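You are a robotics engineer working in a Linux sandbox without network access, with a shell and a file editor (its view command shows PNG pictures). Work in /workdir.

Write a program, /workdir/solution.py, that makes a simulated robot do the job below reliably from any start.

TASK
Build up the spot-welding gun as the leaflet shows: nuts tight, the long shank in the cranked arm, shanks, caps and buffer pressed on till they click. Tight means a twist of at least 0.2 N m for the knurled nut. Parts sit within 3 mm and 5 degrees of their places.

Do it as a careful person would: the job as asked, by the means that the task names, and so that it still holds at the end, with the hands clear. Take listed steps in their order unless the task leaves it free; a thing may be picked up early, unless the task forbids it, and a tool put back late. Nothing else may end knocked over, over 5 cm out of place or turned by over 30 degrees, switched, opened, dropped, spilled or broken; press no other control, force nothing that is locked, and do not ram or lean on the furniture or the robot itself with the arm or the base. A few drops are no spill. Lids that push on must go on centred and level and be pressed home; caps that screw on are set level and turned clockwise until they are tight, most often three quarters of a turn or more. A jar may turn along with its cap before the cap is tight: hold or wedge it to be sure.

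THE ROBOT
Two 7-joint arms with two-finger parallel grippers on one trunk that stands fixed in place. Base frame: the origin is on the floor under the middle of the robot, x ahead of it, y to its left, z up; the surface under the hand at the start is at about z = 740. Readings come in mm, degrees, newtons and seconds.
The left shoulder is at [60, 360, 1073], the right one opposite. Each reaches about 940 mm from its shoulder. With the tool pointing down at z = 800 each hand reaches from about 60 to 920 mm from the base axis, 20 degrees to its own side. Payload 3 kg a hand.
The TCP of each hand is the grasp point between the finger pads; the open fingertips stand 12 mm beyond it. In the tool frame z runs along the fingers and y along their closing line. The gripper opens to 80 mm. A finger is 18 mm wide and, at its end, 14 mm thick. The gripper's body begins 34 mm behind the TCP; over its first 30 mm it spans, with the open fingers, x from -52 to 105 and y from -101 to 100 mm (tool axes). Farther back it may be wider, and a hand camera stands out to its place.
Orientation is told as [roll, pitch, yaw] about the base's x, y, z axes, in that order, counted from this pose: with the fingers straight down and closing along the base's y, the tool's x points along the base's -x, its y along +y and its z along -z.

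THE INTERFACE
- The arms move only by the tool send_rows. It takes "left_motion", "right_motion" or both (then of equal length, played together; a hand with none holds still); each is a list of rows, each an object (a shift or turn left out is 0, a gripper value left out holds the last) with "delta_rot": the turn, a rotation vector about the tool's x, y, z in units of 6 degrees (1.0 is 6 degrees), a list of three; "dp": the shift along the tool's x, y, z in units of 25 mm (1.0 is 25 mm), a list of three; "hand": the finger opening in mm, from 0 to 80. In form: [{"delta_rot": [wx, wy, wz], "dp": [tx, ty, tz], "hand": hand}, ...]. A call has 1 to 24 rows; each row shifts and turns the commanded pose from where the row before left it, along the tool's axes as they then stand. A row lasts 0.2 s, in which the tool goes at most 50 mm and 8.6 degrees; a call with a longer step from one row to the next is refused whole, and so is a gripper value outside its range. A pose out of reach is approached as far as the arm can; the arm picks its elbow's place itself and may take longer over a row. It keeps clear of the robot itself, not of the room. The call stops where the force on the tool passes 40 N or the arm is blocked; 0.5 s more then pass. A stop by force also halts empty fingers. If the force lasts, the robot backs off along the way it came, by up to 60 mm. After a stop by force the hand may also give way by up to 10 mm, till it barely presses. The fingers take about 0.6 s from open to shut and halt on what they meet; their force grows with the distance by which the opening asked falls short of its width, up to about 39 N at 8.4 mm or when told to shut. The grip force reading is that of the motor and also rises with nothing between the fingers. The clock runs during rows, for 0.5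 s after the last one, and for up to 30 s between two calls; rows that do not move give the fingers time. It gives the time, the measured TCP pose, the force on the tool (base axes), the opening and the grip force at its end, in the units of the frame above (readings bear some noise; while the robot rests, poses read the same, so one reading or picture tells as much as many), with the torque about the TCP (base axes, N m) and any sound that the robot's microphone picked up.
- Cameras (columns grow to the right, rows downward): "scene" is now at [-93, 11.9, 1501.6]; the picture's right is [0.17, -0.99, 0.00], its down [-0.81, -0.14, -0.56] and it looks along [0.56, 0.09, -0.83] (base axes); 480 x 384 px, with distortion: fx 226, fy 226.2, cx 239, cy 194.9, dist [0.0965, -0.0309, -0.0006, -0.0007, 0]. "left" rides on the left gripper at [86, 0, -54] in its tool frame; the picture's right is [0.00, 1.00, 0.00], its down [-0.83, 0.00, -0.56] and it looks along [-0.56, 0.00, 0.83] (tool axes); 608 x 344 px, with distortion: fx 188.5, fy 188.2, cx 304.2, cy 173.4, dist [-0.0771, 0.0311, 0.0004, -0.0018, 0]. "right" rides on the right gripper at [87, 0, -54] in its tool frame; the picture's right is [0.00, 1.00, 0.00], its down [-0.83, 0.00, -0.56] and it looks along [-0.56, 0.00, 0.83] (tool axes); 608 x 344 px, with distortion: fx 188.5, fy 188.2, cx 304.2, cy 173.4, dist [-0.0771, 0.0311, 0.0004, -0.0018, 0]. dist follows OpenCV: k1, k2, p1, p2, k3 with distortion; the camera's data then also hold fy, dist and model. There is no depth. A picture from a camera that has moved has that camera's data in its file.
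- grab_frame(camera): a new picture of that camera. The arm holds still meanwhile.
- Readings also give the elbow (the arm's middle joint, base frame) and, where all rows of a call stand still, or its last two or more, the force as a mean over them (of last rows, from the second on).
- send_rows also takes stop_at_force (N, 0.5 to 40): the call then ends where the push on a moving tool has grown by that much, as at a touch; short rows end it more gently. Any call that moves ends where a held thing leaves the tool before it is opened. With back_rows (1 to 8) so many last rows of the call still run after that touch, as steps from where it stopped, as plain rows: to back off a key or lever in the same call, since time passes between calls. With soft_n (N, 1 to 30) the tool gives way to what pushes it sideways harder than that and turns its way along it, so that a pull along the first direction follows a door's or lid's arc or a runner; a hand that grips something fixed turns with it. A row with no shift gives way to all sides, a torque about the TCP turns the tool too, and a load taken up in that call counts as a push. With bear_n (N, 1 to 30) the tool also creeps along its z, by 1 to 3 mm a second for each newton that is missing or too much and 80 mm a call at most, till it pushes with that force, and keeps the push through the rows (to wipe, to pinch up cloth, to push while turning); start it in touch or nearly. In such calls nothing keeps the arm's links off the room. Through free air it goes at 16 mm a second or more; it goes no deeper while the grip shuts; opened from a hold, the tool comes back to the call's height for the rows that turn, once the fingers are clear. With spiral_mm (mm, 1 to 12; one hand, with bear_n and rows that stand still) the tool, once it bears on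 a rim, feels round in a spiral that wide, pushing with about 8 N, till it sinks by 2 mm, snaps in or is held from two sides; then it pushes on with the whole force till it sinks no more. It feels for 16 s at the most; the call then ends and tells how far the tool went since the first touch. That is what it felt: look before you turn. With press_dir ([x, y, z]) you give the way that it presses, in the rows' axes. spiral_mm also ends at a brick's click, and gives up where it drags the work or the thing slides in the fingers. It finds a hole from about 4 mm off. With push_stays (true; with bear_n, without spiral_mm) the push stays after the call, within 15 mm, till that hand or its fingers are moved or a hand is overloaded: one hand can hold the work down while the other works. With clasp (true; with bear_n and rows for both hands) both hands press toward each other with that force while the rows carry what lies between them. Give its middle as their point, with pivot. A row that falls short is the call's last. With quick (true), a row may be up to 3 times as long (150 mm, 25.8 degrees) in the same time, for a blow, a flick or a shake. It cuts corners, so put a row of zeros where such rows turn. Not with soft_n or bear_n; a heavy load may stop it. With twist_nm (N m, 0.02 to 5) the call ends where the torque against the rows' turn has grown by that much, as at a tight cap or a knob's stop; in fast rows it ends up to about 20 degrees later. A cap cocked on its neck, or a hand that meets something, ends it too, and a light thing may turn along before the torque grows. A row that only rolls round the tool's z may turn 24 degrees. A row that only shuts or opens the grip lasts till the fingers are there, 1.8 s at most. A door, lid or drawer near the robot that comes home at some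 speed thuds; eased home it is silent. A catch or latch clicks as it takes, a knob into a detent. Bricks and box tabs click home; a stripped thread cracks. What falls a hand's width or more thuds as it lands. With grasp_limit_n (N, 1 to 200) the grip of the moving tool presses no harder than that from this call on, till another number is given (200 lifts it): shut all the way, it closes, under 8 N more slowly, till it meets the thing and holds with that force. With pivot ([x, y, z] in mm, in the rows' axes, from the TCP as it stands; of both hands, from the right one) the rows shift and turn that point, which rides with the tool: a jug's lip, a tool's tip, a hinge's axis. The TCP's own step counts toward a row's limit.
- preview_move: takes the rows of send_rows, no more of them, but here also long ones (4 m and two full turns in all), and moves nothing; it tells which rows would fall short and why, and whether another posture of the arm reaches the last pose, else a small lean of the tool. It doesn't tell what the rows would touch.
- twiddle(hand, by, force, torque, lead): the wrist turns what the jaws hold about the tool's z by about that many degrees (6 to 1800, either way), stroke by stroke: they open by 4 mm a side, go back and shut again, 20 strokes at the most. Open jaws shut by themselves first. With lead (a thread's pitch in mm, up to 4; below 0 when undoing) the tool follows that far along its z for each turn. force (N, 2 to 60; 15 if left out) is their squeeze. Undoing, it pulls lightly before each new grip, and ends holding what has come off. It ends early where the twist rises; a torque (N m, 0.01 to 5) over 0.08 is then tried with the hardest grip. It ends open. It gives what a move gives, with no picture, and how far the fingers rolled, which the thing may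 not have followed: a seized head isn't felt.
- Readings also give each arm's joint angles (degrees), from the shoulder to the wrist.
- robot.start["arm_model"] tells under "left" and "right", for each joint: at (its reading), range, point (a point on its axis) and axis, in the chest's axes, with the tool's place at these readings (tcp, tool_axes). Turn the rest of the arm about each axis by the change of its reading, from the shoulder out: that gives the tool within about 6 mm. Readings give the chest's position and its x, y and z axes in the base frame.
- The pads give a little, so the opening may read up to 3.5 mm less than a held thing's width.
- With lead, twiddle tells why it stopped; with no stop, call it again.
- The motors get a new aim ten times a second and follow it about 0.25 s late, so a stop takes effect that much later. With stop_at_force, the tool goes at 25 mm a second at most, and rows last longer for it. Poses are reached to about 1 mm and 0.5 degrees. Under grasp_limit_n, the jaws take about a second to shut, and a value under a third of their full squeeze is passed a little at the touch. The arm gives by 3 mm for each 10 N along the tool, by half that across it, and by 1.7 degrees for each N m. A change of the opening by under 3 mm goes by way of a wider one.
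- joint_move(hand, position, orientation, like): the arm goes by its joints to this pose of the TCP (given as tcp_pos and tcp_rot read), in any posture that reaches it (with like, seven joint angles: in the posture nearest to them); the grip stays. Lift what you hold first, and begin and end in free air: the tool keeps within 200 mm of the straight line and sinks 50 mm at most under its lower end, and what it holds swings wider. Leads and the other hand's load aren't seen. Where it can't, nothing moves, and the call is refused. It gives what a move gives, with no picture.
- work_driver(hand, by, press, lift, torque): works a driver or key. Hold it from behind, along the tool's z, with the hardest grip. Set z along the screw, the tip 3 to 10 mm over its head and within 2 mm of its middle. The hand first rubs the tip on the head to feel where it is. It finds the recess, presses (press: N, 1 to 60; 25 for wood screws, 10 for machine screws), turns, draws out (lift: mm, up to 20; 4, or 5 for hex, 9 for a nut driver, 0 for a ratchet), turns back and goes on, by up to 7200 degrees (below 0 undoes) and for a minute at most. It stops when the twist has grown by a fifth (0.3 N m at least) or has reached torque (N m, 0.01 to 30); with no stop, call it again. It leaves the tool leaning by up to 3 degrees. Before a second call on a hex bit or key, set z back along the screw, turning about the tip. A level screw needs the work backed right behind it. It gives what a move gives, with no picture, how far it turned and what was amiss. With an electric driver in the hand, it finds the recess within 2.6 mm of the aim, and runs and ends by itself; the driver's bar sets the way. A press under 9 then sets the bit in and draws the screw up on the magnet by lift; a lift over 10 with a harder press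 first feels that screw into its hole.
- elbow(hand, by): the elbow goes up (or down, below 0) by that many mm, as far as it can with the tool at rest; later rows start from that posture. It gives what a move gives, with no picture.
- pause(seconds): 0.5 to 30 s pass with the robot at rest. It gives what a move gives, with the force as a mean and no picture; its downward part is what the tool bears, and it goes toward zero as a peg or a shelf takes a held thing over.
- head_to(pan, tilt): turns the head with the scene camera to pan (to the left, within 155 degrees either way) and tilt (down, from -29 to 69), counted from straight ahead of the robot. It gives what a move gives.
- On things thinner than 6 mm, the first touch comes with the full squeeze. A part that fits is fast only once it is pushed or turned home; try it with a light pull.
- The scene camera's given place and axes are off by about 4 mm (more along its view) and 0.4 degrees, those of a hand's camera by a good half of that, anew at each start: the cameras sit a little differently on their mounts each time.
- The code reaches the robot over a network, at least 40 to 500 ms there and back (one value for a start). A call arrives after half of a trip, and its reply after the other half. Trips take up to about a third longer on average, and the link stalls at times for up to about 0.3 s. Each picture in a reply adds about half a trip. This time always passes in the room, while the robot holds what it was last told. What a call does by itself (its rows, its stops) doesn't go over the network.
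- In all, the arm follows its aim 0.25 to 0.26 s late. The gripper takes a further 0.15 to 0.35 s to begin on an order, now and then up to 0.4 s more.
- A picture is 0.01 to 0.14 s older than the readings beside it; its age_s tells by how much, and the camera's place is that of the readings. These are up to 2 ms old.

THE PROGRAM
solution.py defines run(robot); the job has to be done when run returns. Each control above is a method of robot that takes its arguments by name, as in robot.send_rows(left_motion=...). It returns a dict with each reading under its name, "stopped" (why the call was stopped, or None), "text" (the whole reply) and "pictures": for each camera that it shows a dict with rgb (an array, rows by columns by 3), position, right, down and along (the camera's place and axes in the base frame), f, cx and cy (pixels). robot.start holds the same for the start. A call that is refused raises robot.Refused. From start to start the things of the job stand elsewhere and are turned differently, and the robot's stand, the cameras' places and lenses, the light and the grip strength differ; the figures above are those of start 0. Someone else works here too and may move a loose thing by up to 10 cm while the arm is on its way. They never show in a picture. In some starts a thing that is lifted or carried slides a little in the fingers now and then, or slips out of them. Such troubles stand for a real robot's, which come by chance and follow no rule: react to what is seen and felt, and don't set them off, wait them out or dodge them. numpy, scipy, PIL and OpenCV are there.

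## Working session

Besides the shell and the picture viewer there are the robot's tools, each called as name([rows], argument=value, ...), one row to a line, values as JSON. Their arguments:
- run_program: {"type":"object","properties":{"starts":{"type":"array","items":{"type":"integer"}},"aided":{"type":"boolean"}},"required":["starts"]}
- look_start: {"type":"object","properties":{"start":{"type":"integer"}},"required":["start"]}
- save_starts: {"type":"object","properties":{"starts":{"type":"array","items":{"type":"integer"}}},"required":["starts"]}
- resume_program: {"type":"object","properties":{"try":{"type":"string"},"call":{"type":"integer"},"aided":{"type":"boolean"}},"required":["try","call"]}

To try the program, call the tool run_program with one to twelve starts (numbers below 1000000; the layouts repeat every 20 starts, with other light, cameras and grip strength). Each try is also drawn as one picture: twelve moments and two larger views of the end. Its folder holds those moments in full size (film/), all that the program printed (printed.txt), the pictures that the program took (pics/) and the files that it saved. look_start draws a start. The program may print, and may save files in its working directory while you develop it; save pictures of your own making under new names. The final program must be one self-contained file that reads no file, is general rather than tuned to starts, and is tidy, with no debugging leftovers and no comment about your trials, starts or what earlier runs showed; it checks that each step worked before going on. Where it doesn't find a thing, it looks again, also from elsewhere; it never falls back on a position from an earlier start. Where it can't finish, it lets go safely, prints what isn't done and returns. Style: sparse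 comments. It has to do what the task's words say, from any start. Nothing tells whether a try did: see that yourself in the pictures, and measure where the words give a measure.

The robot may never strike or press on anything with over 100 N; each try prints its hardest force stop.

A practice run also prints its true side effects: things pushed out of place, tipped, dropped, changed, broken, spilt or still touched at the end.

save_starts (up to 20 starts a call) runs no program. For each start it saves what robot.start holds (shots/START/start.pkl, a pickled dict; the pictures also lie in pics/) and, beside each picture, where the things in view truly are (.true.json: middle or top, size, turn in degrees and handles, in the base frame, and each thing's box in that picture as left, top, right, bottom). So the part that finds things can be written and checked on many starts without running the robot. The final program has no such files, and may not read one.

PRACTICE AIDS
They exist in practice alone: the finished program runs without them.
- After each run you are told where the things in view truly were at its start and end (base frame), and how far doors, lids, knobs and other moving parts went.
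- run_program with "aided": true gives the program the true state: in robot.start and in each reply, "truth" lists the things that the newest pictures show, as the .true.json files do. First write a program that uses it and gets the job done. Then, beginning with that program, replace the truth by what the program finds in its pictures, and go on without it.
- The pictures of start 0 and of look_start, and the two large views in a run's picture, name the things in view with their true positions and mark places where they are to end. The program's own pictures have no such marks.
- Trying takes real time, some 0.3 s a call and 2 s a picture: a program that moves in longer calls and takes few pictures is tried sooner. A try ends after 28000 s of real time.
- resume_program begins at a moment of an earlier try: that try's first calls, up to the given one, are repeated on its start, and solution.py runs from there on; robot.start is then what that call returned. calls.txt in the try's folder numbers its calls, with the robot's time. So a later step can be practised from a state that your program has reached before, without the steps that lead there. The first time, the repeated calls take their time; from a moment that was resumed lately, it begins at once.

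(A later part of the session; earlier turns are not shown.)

```bash
cd /workdir; ls; wc -l src/*.py; cat build.sh
```

```text
__pycache__
ba.py
build.sh
c1.py
c2.py
c3.py
cal0.pkl
dev.py
dry.py
fix.pkl
g1.py
g2.py
g3.py
g4.py
g5.py
hook.py
lay.py
m.py
o0
o1
pics
plot.py
pr.py
prof.out
replay.out
replay.py
runs
shots
solution.py
src
start0
t.py
tl.py
top.py
tr.py
up.py
v
x1.py
x2.py
x3.py
x4.py
x5.py
x6.py
xh.py
xlib.py
  224 src/a_geom.py
  111 src/b_model.py
  181 src/c_view.py
  153 src/d_arm.py
  311 src/e_plan.py
   42 src/f_move.py
  101 src/g_find.py
  208 src/h_parts.py
   50 src/k_steps.py
   71 src/m_job.py
 1452 total
cat src/[a-y]_*.py > solution.py; [ "$1" = final ] || cat hook.py $1 >> solution.py; python -m py_compile solution.py && wc -l solution.py
```

```bash
cd /workdir; cat src/a_geom.py src/b_model.py
```

```text
"""Builds up the spot-welding gun in the order of its leaflet. Lengths in mm, angles in degrees."""
import collections
import contextlib
import functools
import itertools
from types import SimpleNamespace

import cv2
import numpy as np
from scipy.spatial import ConvexHull
from scipy.spatial.transform import Rotation

X, Y, Z = np.eye(3)
BENCH_LEVEL = 740


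# ---------------------------------------------------------------- poses

def shift(*p):
    T = np.eye(4)
    T[:3, 3] = np.ravel(p)
    return T


def turn(axis, angle=1.0):
    T = np.eye(4)
    T[:3, :3] = Rotation.from_rotvec(np.radians(angle) * np.asarray(axis, float)).as_matrix()
    return T


def twist(v):
    return shift(v[:3]) @ turn(v[3:6])


def inv(T):
    out = np.eye(4)
    out[:3, :3] = T[:3, :3].T
    out[:3, 3] = -T[:3, :3].T @ T[:3, 3]
    return out


def apply(T, P):
    return np.asarray(P, float) @ T[:3, :3].T + T[:3, 3]


def rotvec(T):
    return np.degrees(Rotation.from_matrix(T[:3, :3]).as_rotvec())


def norm(v):
    return np.sqrt(np.einsum('...i,...i', v, v))


def unit(v):
    return v / np.maximum(norm(v), 1e-9)[..., None]


def angle_between(a, b):
    return np.degrees(np.arccos(np.clip(unit(a) @ unit(b), -1, 1)))


def heading(v):
    return np.degrees(np.arctan2(v[1], v[0]))


def wrap(a, period=360):
    return (a + period / 2) % period - period / 2


def turned_about(T, point, axis, angle=1.0):
    return shift(point) @ turn(axis, angle) @ shift(-np.asarray(point, float)) @ T


def between(A, B, t):
    T = A @ turn(rotvec(inv(A) @ B), t)
    T[:3, 3] = (1 - t) * A[:3, 3] + t * B[:3, 3]
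    return T


def level_grid(x0, x1, y0, y1, z, step):
    x, y = np.meshgrid(np.arange(x0, x1 + 1e-6, step), np.arange(y0, y1 + 1e-6, step), indexing='ij')
    return np.stack([x, y, np.full_like(x, z)], -1)


# ---------------------------------------------------------------- shapes made of convex solids

def circle(x, y, r, n=24):
    a = (np.arange(n) + 0.5) * 2 * np.pi / n
    return np.c_[x + r * np.cos(a), y + r * np.sin(a)]


def prism(outline, z0, z1):
    return np.vstack([np.c_[outline, np.full(len(outline), z)] for z in (z0, z1)])


def box(x0, x1, y0, y1, z0, z1, r=0):
    corners = itertools.product((x0 + r, x1 - r), (y0 + r, y1 - r))
    return prism(np.vstack([circle(x, y, r, 16) if r else [(x, y)] for x, y in corners]), z0, z1)


def post(x, y, r, z0, z1):
    return prism(circle(x, y, r), z0, z1)


def lathe(*profile):
    return np.vstack([np.c_[circle(0, 0, r), np.full(24, z)] for r, z in profile])


def rod(a, b, r):
    a, b = np.array(a, float), np.array(b, float)
    w = unit(b - a)
    u = unit(np.cross(w, Z))
    ring = circle(0, 0, r) @ np.array([u, np.cross(w, u)])
    return np.vstack([a + ring, b + ring])


def hole(centre, r, facing=Z):
    """The rim of a bore, as points, tangents and the normal of the face around it."""
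    u = unit(np.cross(facing, (0.3, 0.5, 0.7)))
    ring = circle(0, 0, 1, max(16, int(4 * r))) @ np.array([u, np.cross(facing, u)])
    return centre + r * ring, np.cross(facing, ring), np.tile(facing, (len(ring), 1))


def bore(x, y, r, z0, z1):
    return [hole((x, y, z1), r), hole((x, y, z0), r, -Z)]


def outline_mark(corners, spacing=2.5):
    corners = np.array(corners, float)
    P, T = [], []
    for a, b in zip(corners, np.roll(corners, -1, 0)):
        n = int(norm(b - a) / spacing)
        P.append(a + np.outer((np.arange(n) + 0.5) / n, b - a))
        T.append(np.tile(unit(b - a), (n, 1)))
    return np.vstack(P), np.vstack(T), np.tile(Z, (sum(map(len, P)), 1))


class Solid:
    """A convex hull with its face planes and points sampled along its edges."""

    def __init__(self, points, paint=None, spacing=2.0, edges=True):
        hull = ConvexHull(points)
        self.paint = paint
        self.points = hull.points[hull.vertices]
        self.centre = (self.points.min(0) + self.points.max(0)) / 2
        self.radius = norm(self.points - self.centre).max()
        self.planes = np.unique(hull.equations.round(5), axis=0)
        normals, rows = hull.equations[:, :3], []
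        for i, k in itertools.product(range(len(normals)), range(3)):
            j = hull.neighbors[i, k]
            if j > i and normals[i] @ normals[j] < 0.9999:
                a, b = hull.points[np.delete(hull.simplices[i], k)]
                n = max(1, round(norm(b - a) / spacing))
                rest = np.tile(np.r_[unit(b - a), normals[i], normals[j]], (n, 1))
                rows.append(np.c_[a + np.outer((np.arange(n) + 0.5) / n, b - a), rest])
        self.edges = np.vstack(rows)[:None if edges else 0]

    def distance(self, P):
        """Signed distance; outside near a corner it is on the short side."""
        return (self.planes[:, :3] @ np.reshape(P, (-1, 3)).T + self.planes[:, 3:]).max(0)

    def entry(self, eye, rays):
        """How far each ray from the eye goes before it enters the solid."""
        to_centre = self.centre - eye
        near = np.flatnonzero(rays @ to_centre > np.sqrt(max(to_centre @ to_centre - self.radius ** 2, 0)))
        slope = self.planes[:, :3] @ rays[near].T + 1e-12
        cut = -(self.planes[:, :3] @ eye + self.planes[:, 3] + 0.15)[:, None] / slope
        enter, leave = np.where(slope < 0, cut, 0).max(0), np.where(slope > 0, cut, np.inf).min(0)
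        out = np.full(len(rays), np.inf)
        out[near] = np.where(enter < leave, enter, np.inf)
        return out


class Shape:
    def __init__(self, solids, marks=()):
        self.solids = solids
        rows = []
        for s in solids:
            keep = np.ones(len(s.edges), bool)
            for other in solids:
                if other is not s:
                    keep &= other.distance(s.edges[:, :3]) > 0.05
            rows.append(s.edges[keep])
        rows += [np.c_[P, T, N, N] for P, T, N in marks]
        self.P, self.T, self.N1, self.N2 = np.split(np.vstack(rows), 4, axis=1)
        facets = (self.N1 * self.N2).sum(1)
        self.crease = (facets < 0.6) | (facets > 0.99995)
        self.points = np.vstack([s.points for s in solids])
        self.centre = (self.points.min(0) + self.points.max(0)) / 2
        self.radius = norm(self.points - self.centre).max()

    def distance(self, P):
        return np.min([s.distance(P) for s in self.solids], 0)

    def blocks(self, eye, P):
        rays = unit(P - eye)
        return np.min([s.entry(eye, rays) for s in self.solids], 0) < norm(P - eye)

    def visible_edges(self, eye):
        sight = eye - self.P
        front1, front2 = (np.einsum('ij,ij->i', N, sight) > 0 for N in (self.N1, self.N2))
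        index = np.flatnonzero((front1 != front2) | (self.crease & front1))
        return index[~self.blocks(eye, self.P[index])]


class Bulk:
    """Placed convex solids, stacked for quick clearance tests."""

    def __init__(self, placed):
        self.points = np.vstack([np.c_[apply(T, s.points), np.ones(len(s.points))] for s, T in placed]).astype('f4')
        self.planes = np.vstack([s.planes @ inv(T) for s, T in placed]).astype('f4')
        self.first_point = np.cumsum([0] + [len(s.points) for s, _ in placed[:-1]])
        self.first_plane = np.cumsum([0] + [len(s.planes) for s, _ in placed[:-1]])

    def gaps(self, other, T):
        heights = other.points @ (self.planes @ T.astype('f4')).T
        return np.maximum.reduceat(np.minimum.reduceat(heights, other.first_point, 0), self.first_plane, 1)

    def clearance(self, other, T):
        """A lower bound on the distance to the other bulk at the pose T."""
        return float(np.maximum(self.gaps(other, T), other.gaps(self, inv(T)).T).min())

    def lowest(self, T):
        return float((self.points @ T[2]).min())


# ---------------------------------------------------------------- the things on the bench
# Gun frame: origin on the bench under the pivot post, x toward the transformer, y toward the cylinder.
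# Each part goes to its place along its own -z.

STUDS = {'clamp': (-6, -100, 81), 'pivot': (0, 0, 86), 'post': (64, 0, 86), 'terminal': (38, -54, 75)}
CRANK_STUD = (-59.5, 32)
LINK = (8, 62)
PEG = (-44, 66.5)

GUN = Shape([
    Solid(box(-145.5, 169.5, -122, 87, 0, 9), 'steel'),
    Solid(box(-62, 165.5, -117, 83.2, 8, 20.5, 10), 'steel'),
    Solid(box(84, 161, -114, -36, 19, 72, 4), 'steel', edges=False),
    Solid(box(-40, 84.5, -113, -87.3, 19, 35), 'copper'),
    Solid(box(25, 84.5, -66.8, -41.3, 19, 55), 'copper'),
    Solid(box(-50, -34.2, -57.8, -40.2, 19, 55.3), 'white'),
    Solid(box(-135.9, -120.1, -109, -91.2, 8, 37.3), 'white'),
    Solid(box(-135.9, -120.1, 27, 44.8, 8, 37.3), 'white'),
    Solid(post(*LINK, 10.7, 35, 44.3), 'steel'),
    Solid(rod((17, 62, 39), (60, 62, 39), 4), 'steel', edges=False),
    Solid(box(59, 161, 44, 80, 19, 61), 'black', edges=False),
    *[Solid(post(x, 0, 14.7, 19, 29.8), 'steel') for x in (0, 64)],
    *[Solid(post(x, 0, 6, 29, 71), 'steel') for x in (0, 64)],
    *[Solid(post(x, y, 3.8, 31, z), 'steel', edges=False) for x, y, z in STUDS.values()],
    *[Solid(post(x, -100, 3, 31, 66), 'steel', edges=False) for x in (-28, 16)],
    Solid(post(*PEG, 3, 19, 47.5), 'steel', edges=False),
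    *[Solid(post(-133.5, y, 7, 8, 14), 'steel', edges=False) for y in (-61, -1)],
], [outline_mark([(100.8, -93.9, 72.8), (147, -93.9, 72.8), (147, -53.8, 72.8), (100.8, -53.8, 72.8)]),
    hole((*LINK, 44.3), 4.7)])

CRADLES = (-72, -24, 24, 72)
TRAY = Shape([
    Solid(box(-95, 95, -94, 94, 0, 8), 'white'),
    *[Solid(box(x + dx - 1.2, x + dx + 1.2, -84, -37, 7, 11), 'steel', edges=False) for x in CRADLES for dx in (-7, 7)],
    *[Solid(post(x, y, r, 7, z), 'steel', edges=False) for x, y, r, z in
      ((-67, 66, 5.5, 20), (-67, 66, 9, 15), (0, 66, 5.5, 24), (67, 66, 5, 24), (-67, 4, 3.5, 20), (67, 4, 3, 14), (0, 4, 7, 28))],
])

LEAFLET = Shape([Solid([(x, y, z) for x in (-212, 212) for y, z in ((0, 0), (162, 263), (230, 0))])])


def bush_shape(flange, body, bore_r, height):
    return Shape([Solid(post(0, 0, flange, height - 4, height), 'copper'), Solid(post(0, 0, body, 0, height - 3), 'copper')],
                 bore(0, 0, bore_r, 0, height))


def shank_shape(body):
    return Shape([Solid(lathe((4.3, 0), (5.5, 2), (5.6, 16)), 'copper'), Solid(post(0, 0, 8, 15.3, 15.3 + body), 'copper'),
                  Solid(lathe((5.5, 15 + body), (5.4, 21 + body), (4.3, 22.7 + body)), 'copper')])


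def three_holes(height):
    return [rim for x, r in ((-22, 3.8), (0, 5), (22, 3.8)) for rim in bore(x, 0, r, 0, height)]


def shunt_shape():
    path = [(-33, 0), (-55, 0), (-70, 1.5), (-82.5, 6), (-91.5, 14.5), (-96.5, 27), (-97.7, 40), (-97.7, 53)]
    solids = [box(-23, 11.7, -10.8, 10.8, 0, 4.2, 3), box(-108.5, -86.9, 62.9, 97.6, 0, 4.2, 3),
              rod((-19, 0, 7), (-33.5, 0, 7), 7.3), rod((-97.7, 67, 7), (-97.7, 52.5, 7), 7.3)]
    for a, b in zip(np.array(path), path[1:]):
        solids.append(rod((*(a - unit(b - a)), 7), (*(b + unit(b - a)), 7), 6.7))
    return Shape([Solid(s, 'copper') for s in solids], bore(0, 0, 4.8, 0, 4.2) + bore(-97.7, 85.9, 4.8, 0, 4.2))


SHAPES = {
    'straight arm': Shape([Solid(box(-32.7, 32.7, -12, 12, 0, 20, 2.5), 'copper'),
                           Solid(rod((-157, 0, 10), (-32, 0, 10), 8), 'copper'),
                           Solid(box(-178.3, -156, -12, 12, 0, 20), 'copper')],
                          three_holes(20) + [hole((-167, 12, 10), 6, Y)]),
    'clamp plate': Shape([Solid(box(-33, 33, -12, 12, 0, 10, 2.5), 'black')], three_holes(10)),
    'nut': Shape([Solid(post(0, 0, 12.6, 5, 14.6), 'brass'), Solid(post(0, 0, 8, 0, 6), 'brass')], bore(0, 0, 4.9, 0, 14.6)),
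    'buffer': Shape([Solid(lathe((9, 0), (9, 17), (7, 19)), 'black')], [hole((0, 0, 0), 3.6, -Z), hole((0, 0, 19), 7)]),
    'washer': Shape([Solid(post(0, 0, 17, 0, 4.8), 'copper')], bore(0, 0, 6.8, 0, 4.8)),
    'sleeve': Shape([Solid(post(0, 0, 9.8, 0, 30), 'grey')], bore(0, 0, 6.6, 0, 30)),
    'cranked arm': Shape([Solid(prism(np.vstack([circle(0, 0, 18.7), circle(-64.8, 36, 14)]), 0, 20), 'silver'),
                          Solid(prism(np.vstack([circle(0, 0, 12.4), circle(*LINK, 12.4)]), 10, 20), 'silver'),
                          Solid(rod((-163, 36, 10), (-66, 36, 10), 8), 'copper'),
                          Solid(box(-184.6, -162, 24, 48, 0, 20), 'copper'),
                          Solid(post(*CRANK_STUD, 3.8, 19, 40), 'steel')],
                         bore(0, 0, 9.6, 0, 20) + bore(*LINK, 6.5, 10, 20) + [hole((-173, 24, 10), 6, -Y)]),
    'large bush': bush_shape(15, 8.7, 6.4, 24),
    'small bush': bush_shape(10, 5.7, 4.5, 14),
    'pin': Shape([Solid(post(0, 0, 9, 27.5, 38), 'red'), Solid(post(0, 0, 3.9, 0, 28), 'steel')]),
    'side plate': Shape([Solid(prism(np.vstack([circle(-32, 0, 16), circle(32, 0, 16)]), 0, 9.8), 'green')],
                        bore(-32, 0, 6.5, 0, 9.8) + bore(32, 0, 6.5, 0, 9.8)),
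    'shunt': shunt_shape(),
    'short shank': shank_shape(14.6),
    'long shank': shank_shape(28.6),
    'cap': Shape([Solid(lathe((8, 0), (8, 13), (7.4, 16.5), (5.8, 19.7), (3, 22.3)), 'copper')], [hole((0, 0, 0), 5.8, -Z)]),
}


def finger_solids(gap):
    solids = []
    for side in (-1, 1):
        def section(half, inner, outer, z):
            return [(x, side * (gap / 2 + y), z) for x in (-half, half) for y in (inner, outer)]
        solids.append(section(9, 0, 14, 12) + section(9, 0, 15, -5))
        solids.append(section(9, 6, 15, -4) + section(10.5, 12, 27, -30) + section(10.5, 12, 27, -35))
        solids.append(section(10.5, 0, 27, -26) + section(10.5, 0, 27, -35))
    return [Solid(np.array(s, float), edges=False) for s in solids]


HAND_BODY = [Solid(s, edges=False) for s in (
    np.vstack([box(-19, 19, -90, 90, -35, -34), box(-24, 24, -103, 103, -55, -50), box(-32, 32, -103, 103, -130, -100)]),
    box(-54, -20, -22, 22, -92, -37),
    np.array([(x, y, z) for y in (-24, 24) for x, z in ((20, -80), (20, -110), (74, -50), (92, -42), (113, -74), (95, -100))]),
    post(0, 0, 62, -300, -125),
)]
```

```bash
cd /workdir; cat src/c_view.py src/d_arm.py
```

```text
# ---------------------------------------------------------------- pictures and model fitting

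PAINTS = [None, 'bench', 'steel', 'white', 'silver', 'grey', 'black', 'copper', 'brass', 'red', 'green']


@functools.cache
def lens_rays(size, f, c, dist):
    """The direction of every second pixel, in the camera's frame."""
    uv = np.stack(np.meshgrid(np.arange(0.5, size[0], 2), np.arange(0.5, size[1], 2)), -1).reshape(-1, 1, 2)
    K = np.array([[f[0], 0, c[0]], [0, f[1], c[1]], [0, 0, 1]])
    xy = cv2.undistortPointsIter(uv, K, np.array(dist), None, None, (3, 30, 1e-6))[:, 0]
    return unit(np.c_[xy, np.ones(len(xy))])


class View:
    """A picture with its camera. `mount` corrects the camera's given pose."""

    def __init__(self, pic, mount=None, masks=()):
        self.img = cv2.GaussianBlur(np.asarray(pic['rgb'], np.float32), (0, 0), 0.6)
        self.size = np.array(self.img.shape[1::-1])
        self.f = np.array([pic['f'], pic.get('fy', pic['f'])], float)
        self.c = np.array([pic['cx'], pic['cy']], float)
        self.dist = np.array(pic.get('dist', np.zeros(5)), float)
        u, _, v = np.linalg.svd(np.array([pic['right'], pic['down'], pic['along']], float).T)
        self.given = shift(pic['position'])
        self.given[:3, :3] = u @ v
        self.T = self.given if mount is None else self.given @ mount
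        self.masks = list(masks)
        self.balance = self.depth = self.expected = None

    @property
    def eye(self):
        return self.T[:3, 3]

    def pixels(self, C):
        """Pixels of points given in the camera's frame."""
        depth = np.maximum(C[..., 2], 0.2 * norm(C))
        k1, k2, p1, p2, k3 = self.dist.tolist()
        x, y = C[..., 0] / depth, C[..., 1] / depth
        r2 = np.minimum(x * x + y * y, 4.5)
        g = 1 + r2 * (k1 + r2 * (k2 + r2 * k3)) + 2 * (p1 * y + p2 * x)
        return np.stack([(x * g + p2 * r2) * self.f[0] + self.c[0], (y * g + p1 * r2) * self.f[1] + self.c[1]], -1)

    def project(self, P):
        return self.pixels(apply(inv(self.T), P))

    def expect(self, things):
        """Draws the known things, to tell for each pixel how far off they are and of what paint."""
        rays = lens_rays(*map(tuple, (self.size, self.f, self.c, self.dist)))
        depth = (BENCH_LEVEL - self.eye[2]) / np.minimum(rays @ self.T[2, :3], -0.01)
        paint = np.full(len(rays), PAINTS.index('bench'), np.uint8)
        for shape, T in self.masks + list(things):
            seat = inv(T) @ self.T
            to_centre = apply(inv(seat), shape.centre)
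            near = np.flatnonzero(rays @ to_centre > np.sqrt(max(to_centre @ to_centre - shape.radius ** 2, 0))
                                  - 1e3 * (norm(to_centre) < shape.radius))
            turned = rays[near] @ seat[:3, :3].T
            for solid in shape.solids:
                entry = solid.entry(seat[:3, 3], turned)
                paint[near[entry < depth[near]]] = PAINTS.index(solid.paint)
                depth[near] = np.minimum(depth[near], entry)
        self.depth, self.expected = (cv2.resize(a.reshape(self.size[1] // 2, -1), self.size, interpolation=cv2.INTER_NEAREST)
                                     for a in (depth.astype(np.float32), paint))
        return self

    def window(self, low, high):
        cut = np.s_[low[1]:high[1], low[0]:high[0]]
        return SimpleNamespace(img=self.img[cut], depth=self.depth[cut], expected=self.expected[cut], balance=self.balance)

    def sample(self, uv, img=None):
        uv = np.asarray(uv, np.float32)
        img = self.img if img is None else img
        count = uv.size // 2
        flat = np.resize(uv, (count // 1024 + 1, min(count + 1, 1024), 2))
        out = cv2.remap(img, flat, None, cv2.INTER_LINEAR, borderMode=cv2.BORDER_REPLICATE)
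        return out.reshape((-1,) + img.shape[2:])[:count].reshape(uv.shape[:-1] + img.shape[2:])

    def holds(self, uv, border=3):
        inside = (uv > border) & (uv < self.size - 1 - border)
        return inside[..., 0] & inside[..., 1]

    def sees(self, P, others=(), border=3):
        """Which points lie in the picture with none of the (shape, pose) pairs in front of them."""
        uv = self.project(P)
        ok = self.holds(uv, border) & ((P - self.eye) @ self.T[:3, 2] > 10)
        if self.depth is not None:
            ok &= norm(P - self.eye) < self.sample(uv, self.depth) + 4
        for shape, T in list(others) + (self.masks if self.depth is None else []):
            if ok.any():
                back = inv(T)
                ok[ok] = ~shape.blocks(apply(back, self.eye), apply(back, P[ok]))
        return ok

    def edge_profiles(self, P, T, reach):
        """Colour contrast across the model's edges, at half-pixel steps out to +-reach."""
        uv = self.project(P)
        along = unit(self.project(P + 0.2 * T) - uv)
        across = along[:, ::-1] * (1, -1)
        steps = np.arange(-2 * reach - 2, 2 * reach + 3) / 2
        line = uv[:, None] + steps[:, None] * across[:, None]
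        colour = np.mean([self.sample(line + k * along[:, None]) for k in (-1, 0, 1)], 0)
        slope = norm(colour[:, 2:] - colour[:, :-2])
        return uv, across, steps[1:-1], slope, slope / (norm(colour.mean(1))[:, None] + 40)

    def find_edges(self, P, T, reach):
        """For each model edge point: the pixel of the likeliest picture edge, its normal and a weight."""
        uv, across, steps, slope, contrast = self.edge_profiles(P, T, reach)
        peak = (slope[:, 1:-1] >= slope[:, :-2]) & (slope[:, 1:-1] > slope[:, 2:])
        strength = contrast[:, 1:-1] / (contrast[:, 1:-1] + 0.12) * peak
        k = (strength * np.exp(-0.5 * (steps[1:-1] / reach) ** 2)).argmax(1)
        i = np.arange(len(P))
        a, b, c = slope[i, k], slope[i, k + 1], slope[i, k + 2]
        offset = steps[k + 1] + 0.25 * np.clip((a - c) / np.minimum(a - 2 * b + c, -1e-6), -1, 1)
        return uv + offset[:, None] * across, across, np.maximum(strength[i, k] - 0.1, 0)


def seen_edges(view, shape, T, others=(), most=350):
    index = shape.visible_edges(apply(inv(T), view.eye))
    index = index[view.sees(apply(T, shape.P[index]), others)]
    return index[np.linspace(0, len(index) - 1, min(most, len(index))).astype(int)]


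def align(scene, spread, reaches, others=()):
    """Fits parameters so that model edges fall on picture edges.

    scene(x) lists (view, camera pose, shape, pose); spread is the prior's width for each parameter.
    """
    x = np.zeros(len(spread))
    prior = np.diag(1 / np.asarray(spread, float) ** 2)
    for reach in reaches:
        found = []
        for view, camera, shape, T in scene(x):
            view.T = camera
            index = seen_edges(view, shape, T, others)
            edges = len(index) and view.find_edges(apply(T, shape.P[index]), shape.T[index] @ T[:3, :3].T, reach)
            found.append((index, edges))
        if sum(len(index) for index, _ in found) < 10:
            break

        def misfit(x):
            return np.concatenate([((view.pixels(apply(inv(camera) @ T, shape.P[index])) - e[0]) * e[1]).sum(1)
                                   for (view, camera, shape, T), (index, e) in zip(scene(x), found) if e])

        weight = np.concatenate([e[2] for _, e in found if e])
        r = misfit(x)
        J = np.transpose([(misfit(x + 0.01 * d) - r) / 0.01 for d in np.eye(len(x))])
        step = np.zeros(len(x))
        for _ in range(6):
            w = weight / (1 + ((r + J @ step) / (0.3 * reach)) ** 2)
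            step = -np.linalg.solve(J.T @ (J * w[:, None]) + prior, J.T @ (w * r) + prior @ x)
        x = x + step
    return x


def fit(views, shape, T, spread, reaches=(4, 3, 2, 1.5, 1.5), others=(), about=None):
    """Refines a pose. spread: the doubt in x, y, z and in the turns about them; 0 keeps one fixed."""
    spread = np.asarray(spread, float)
    free = np.flatnonzero(spread)
    frame = shift(apply(T, shape.centre)) if about is None else about
    local = inv(frame) @ T

    def posed(x):
        v = np.zeros(6)
        v[free] = x
        return frame @ twist(v) @ local

    return posed(align(lambda x: [(v, v.T, shape, posed(x)) for v in views], spread[free], reaches, others))


def edge_score(views, shape, T, others=()):
    """The share of the model's edges that the pictures confirm, and how many were in sight."""
    hits = []
    for view in views:
        index = seen_edges(view, shape, T, others)
        if len(index):
            P = apply(T, shape.P[index])
            uv, across, weight = view.find_edges(P, shape.T[index] @ T[:3, :3].T, 2)
            hits.append(np.minimum(weight / 0.25, 1) * np.exp(-(norm(uv - view.project(P)) / 0.9) ** 2))
    return (np.concatenate(hits).mean(), sum(map(len, hits))) if hits else (0.0, 0)


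# ---------------------------------------------------------------- the arms

DOWN = turn(Y, 180)
CAMERA = np.array([86.0, 0, -54])
SIGHT = np.array([-0.37, 0, 0.93])


def tool_pose(position, yaw=0, pitch=0):
    return shift(position) @ turn(Z, yaw) @ turn(Y, pitch) @ DOWN


@functools.cache
def hand_shape(gap):
    return Shape(finger_solids(gap) + HAND_BODY[:1])


@functools.cache
def hand_bulk(gap):
    return Bulk([(s, np.eye(4)) for s in (finger_solids(gap) if gap is not None else []) + HAND_BODY])


def eased(pose, step):
    """Poses along a way, slow at both ends and at most a step or 8 degrees apart."""
    probe = [pose(t) for t in np.linspace(0, 1, 9)]
    steps = [inv(a) @ b for a, b in zip(probe, probe[1:])]
    n = int(8 * max(max(norm(s[:3, 3]) / step, norm(rotvec(s)) / 8) for s in steps)) + 1
    shares = np.cumsum([0.5] + [1] * (n - 1) + [0.5]) / n if n > 1 else [1]
    return [pose(t) for t in shares]


def straight(A, B, step):
    return eased(lambda t: between(A, B, t), step)


class Arm:
    def __init__(self, robot, name):
        self.robot, self.name = robot, name
        self.side = 1 if name == 'left' else -1
        self.shoulder = np.array(robot.start['chest position']) + (60, 360 * self.side, 0)
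        self.mount, self.bias = np.eye(4), np.zeros(3)
        self.offsets = []
        self.balance = None
        self.parked = False
        self.note(robot.start)
        self.aim = self.pose

    def note(self, reply):
        self.reply = reply
        self.pose = shift(reply[self.name + '_tcp_pos'] + self.bias)
        self.pose[:3, :3] = Rotation.from_euler('xyz', reply[self.name + '_tcp_rot'], degrees=True).as_matrix() @ DOWN[:3, :3]
        self.gap = reply[self.name + '_finger_gap']
        self.force = np.array(reply[self.name + '_force'])
        self.joints = np.array(reply[self.name + '_joint angles'])
        return reply

    def rebase(self, offset, views):
        """Shifts this arm's readings, so that both arms agree on where things are."""
        self.bias = self.bias + offset
        self.aim, self.pose = shift(offset) @ self.aim, shift(offset) @ self.pose
        for view in views:
            view.T, view.tool = shift(offset) @ view.T, shift(offset) @ view.tool
            view.masks = [(shape, view.tool) for shape, _ in view.masks]

    def call(self, control, **arguments):
        self.note(getattr(self.robot, control)(hand=self.name, **arguments))
        self.aim = self.pose
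        return self.reply

    def posture(self, T):
        """With the elbow up: the wrist's distance from the shoulder, the arm's heading and the hand's roll."""
        axis = T[:3, 2]
        flange = T[:3, 3] - 207 * axis - self.shoulder
        forearm = unit(flange * (1, 1, 0))
        for _ in range(3):
            back = unit(forearm @ axis * axis - forearm)
            wrist = flange + 88 * back
            d = np.clip(norm(wrist), 70, 719)
            dip = np.arccos((d * d + 392.8 ** 2 - 326.6 ** 2) / (2 * d * 392.8)) + np.radians(12.1)
            dip -= np.arcsin(wrist[2] / norm(wrist))
            forearm = np.cos(dip) * unit(wrist * (1, 1, 0)) - np.sin(dip) * Z
        roll = np.degrees(np.arctan2(np.cross(T[:3, 0], back) @ axis, T[:3, 0] @ back))
        return norm(wrist), heading(wrist), wrap(roll + 45 * self.side) - 45 * self.side

    def strain(self, T):
        """0 for an easy pose, up to 1 at the limits of the arm; above 1 it is out of reach."""
        distance, _, roll = self.posture(T)
        return max(0, (distance - 620) / 82, (300 - distance) / 65, (abs(roll + 45 * self.side) - 110) / 38)

    def awkwardness(self, T):
        return 0.3 * (self.posture(T)[2] / 90) ** 2

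    def polar(self, T):
        """Radius and heading from the shoulder, and the hand's yaw, counted so that the wrist can follow it."""
        d = T[:3, 3] - self.shoulder
        yaw = heading(T[:3, 1]) - 90
        return np.array([norm(d[:2]), heading(d), heading(d) + wrap(yaw - heading(d) + 45 * self.side) - 45 * self.side])

    def arc(self, A, B, inward=0):
        """The tool's poses on a swing about the shoulder, as a function of the share of the way."""
        a, b = self.polar(A), self.polar(B)
        A0, B0 = turn(Z, -a[2]) @ A, turn(Z, -b[2]) @ B

        def pose(t):
            radius, bearing, yaw = a + t * (b - a) - (inward * np.sin(np.pi * t), 0, 0)
            T = turn(Z, yaw) @ between(A0, B0, t)
            T[:2, 3] = apply(turn(Z, bearing), radius * X)[:2] + self.shoulder[:2]
            return T
        return pose

    def send(self, path, gap=None, **options):
        """Plays one row for each tool pose of the path."""
        for i in range(0, len(path), 24):
            rows = []
            for T in path[i:i + 24]:
                step = inv(self.aim) @ T
                rows.append({'dp': (step[:3, 3] / 25).round(5).tolist(), 'delta_rot': (rotvec(step) / 6).round(5).tolist()})
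                if gap is not None:
                    rows[-1]['hand'] = float(np.clip(gap, 0, 80))
                self.aim = T
            self.note(self.robot.send_rows(**{self.name + '_motion': rows}, **options))
            if self.reply['stopped'] or 'bear_n' in options or 'soft_n' in options:
                self.aim = self.pose
            if self.reply['stopped']:
                return False
        return True

    def line(self, goal, step=30, gap=None, **options):
        return self.send(straight(self.aim, goal, step), gap, **options)

    def settle(self, goal, within=0.4, tries=6):
        """Steps on until the readings, not only the command, are at the goal across the tool."""
        for _ in range(tries):
            error = goal[:3, 3] - self.pose[:3, 3]
            if norm(error * (1, 1, 0.4)) < within:
                break
            self.line(shift(0.8 * error) @ self.aim)

    def grip(self, gap, **options):
        self.send([self.aim] * 2, gap, **options)

    def look(self):
        pic = self.robot.grab_frame(camera=self.name)['pictures'][self.name]
        view = View({**pic, 'position': pic['position'] + self.bias}, self.mount)
        self.offsets.append(inv(view.given) @ self.pose)
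        # The camera's place is steadier than the tool's reading, so the tool's pose is taken from it.
        offset = shift(np.median([T[:3, 3] for T in self.offsets], 0))
        offset[:3, :3] = Rotation.from_matrix([T[:3, :3] for T in self.offsets]).mean().as_matrix()
        view.tool = view.given @ offset
        view.masks = [(hand_shape(round(self.gap) + 1), view.tool)]
        view.arm, view.balance = self, self.balance
        return view
```

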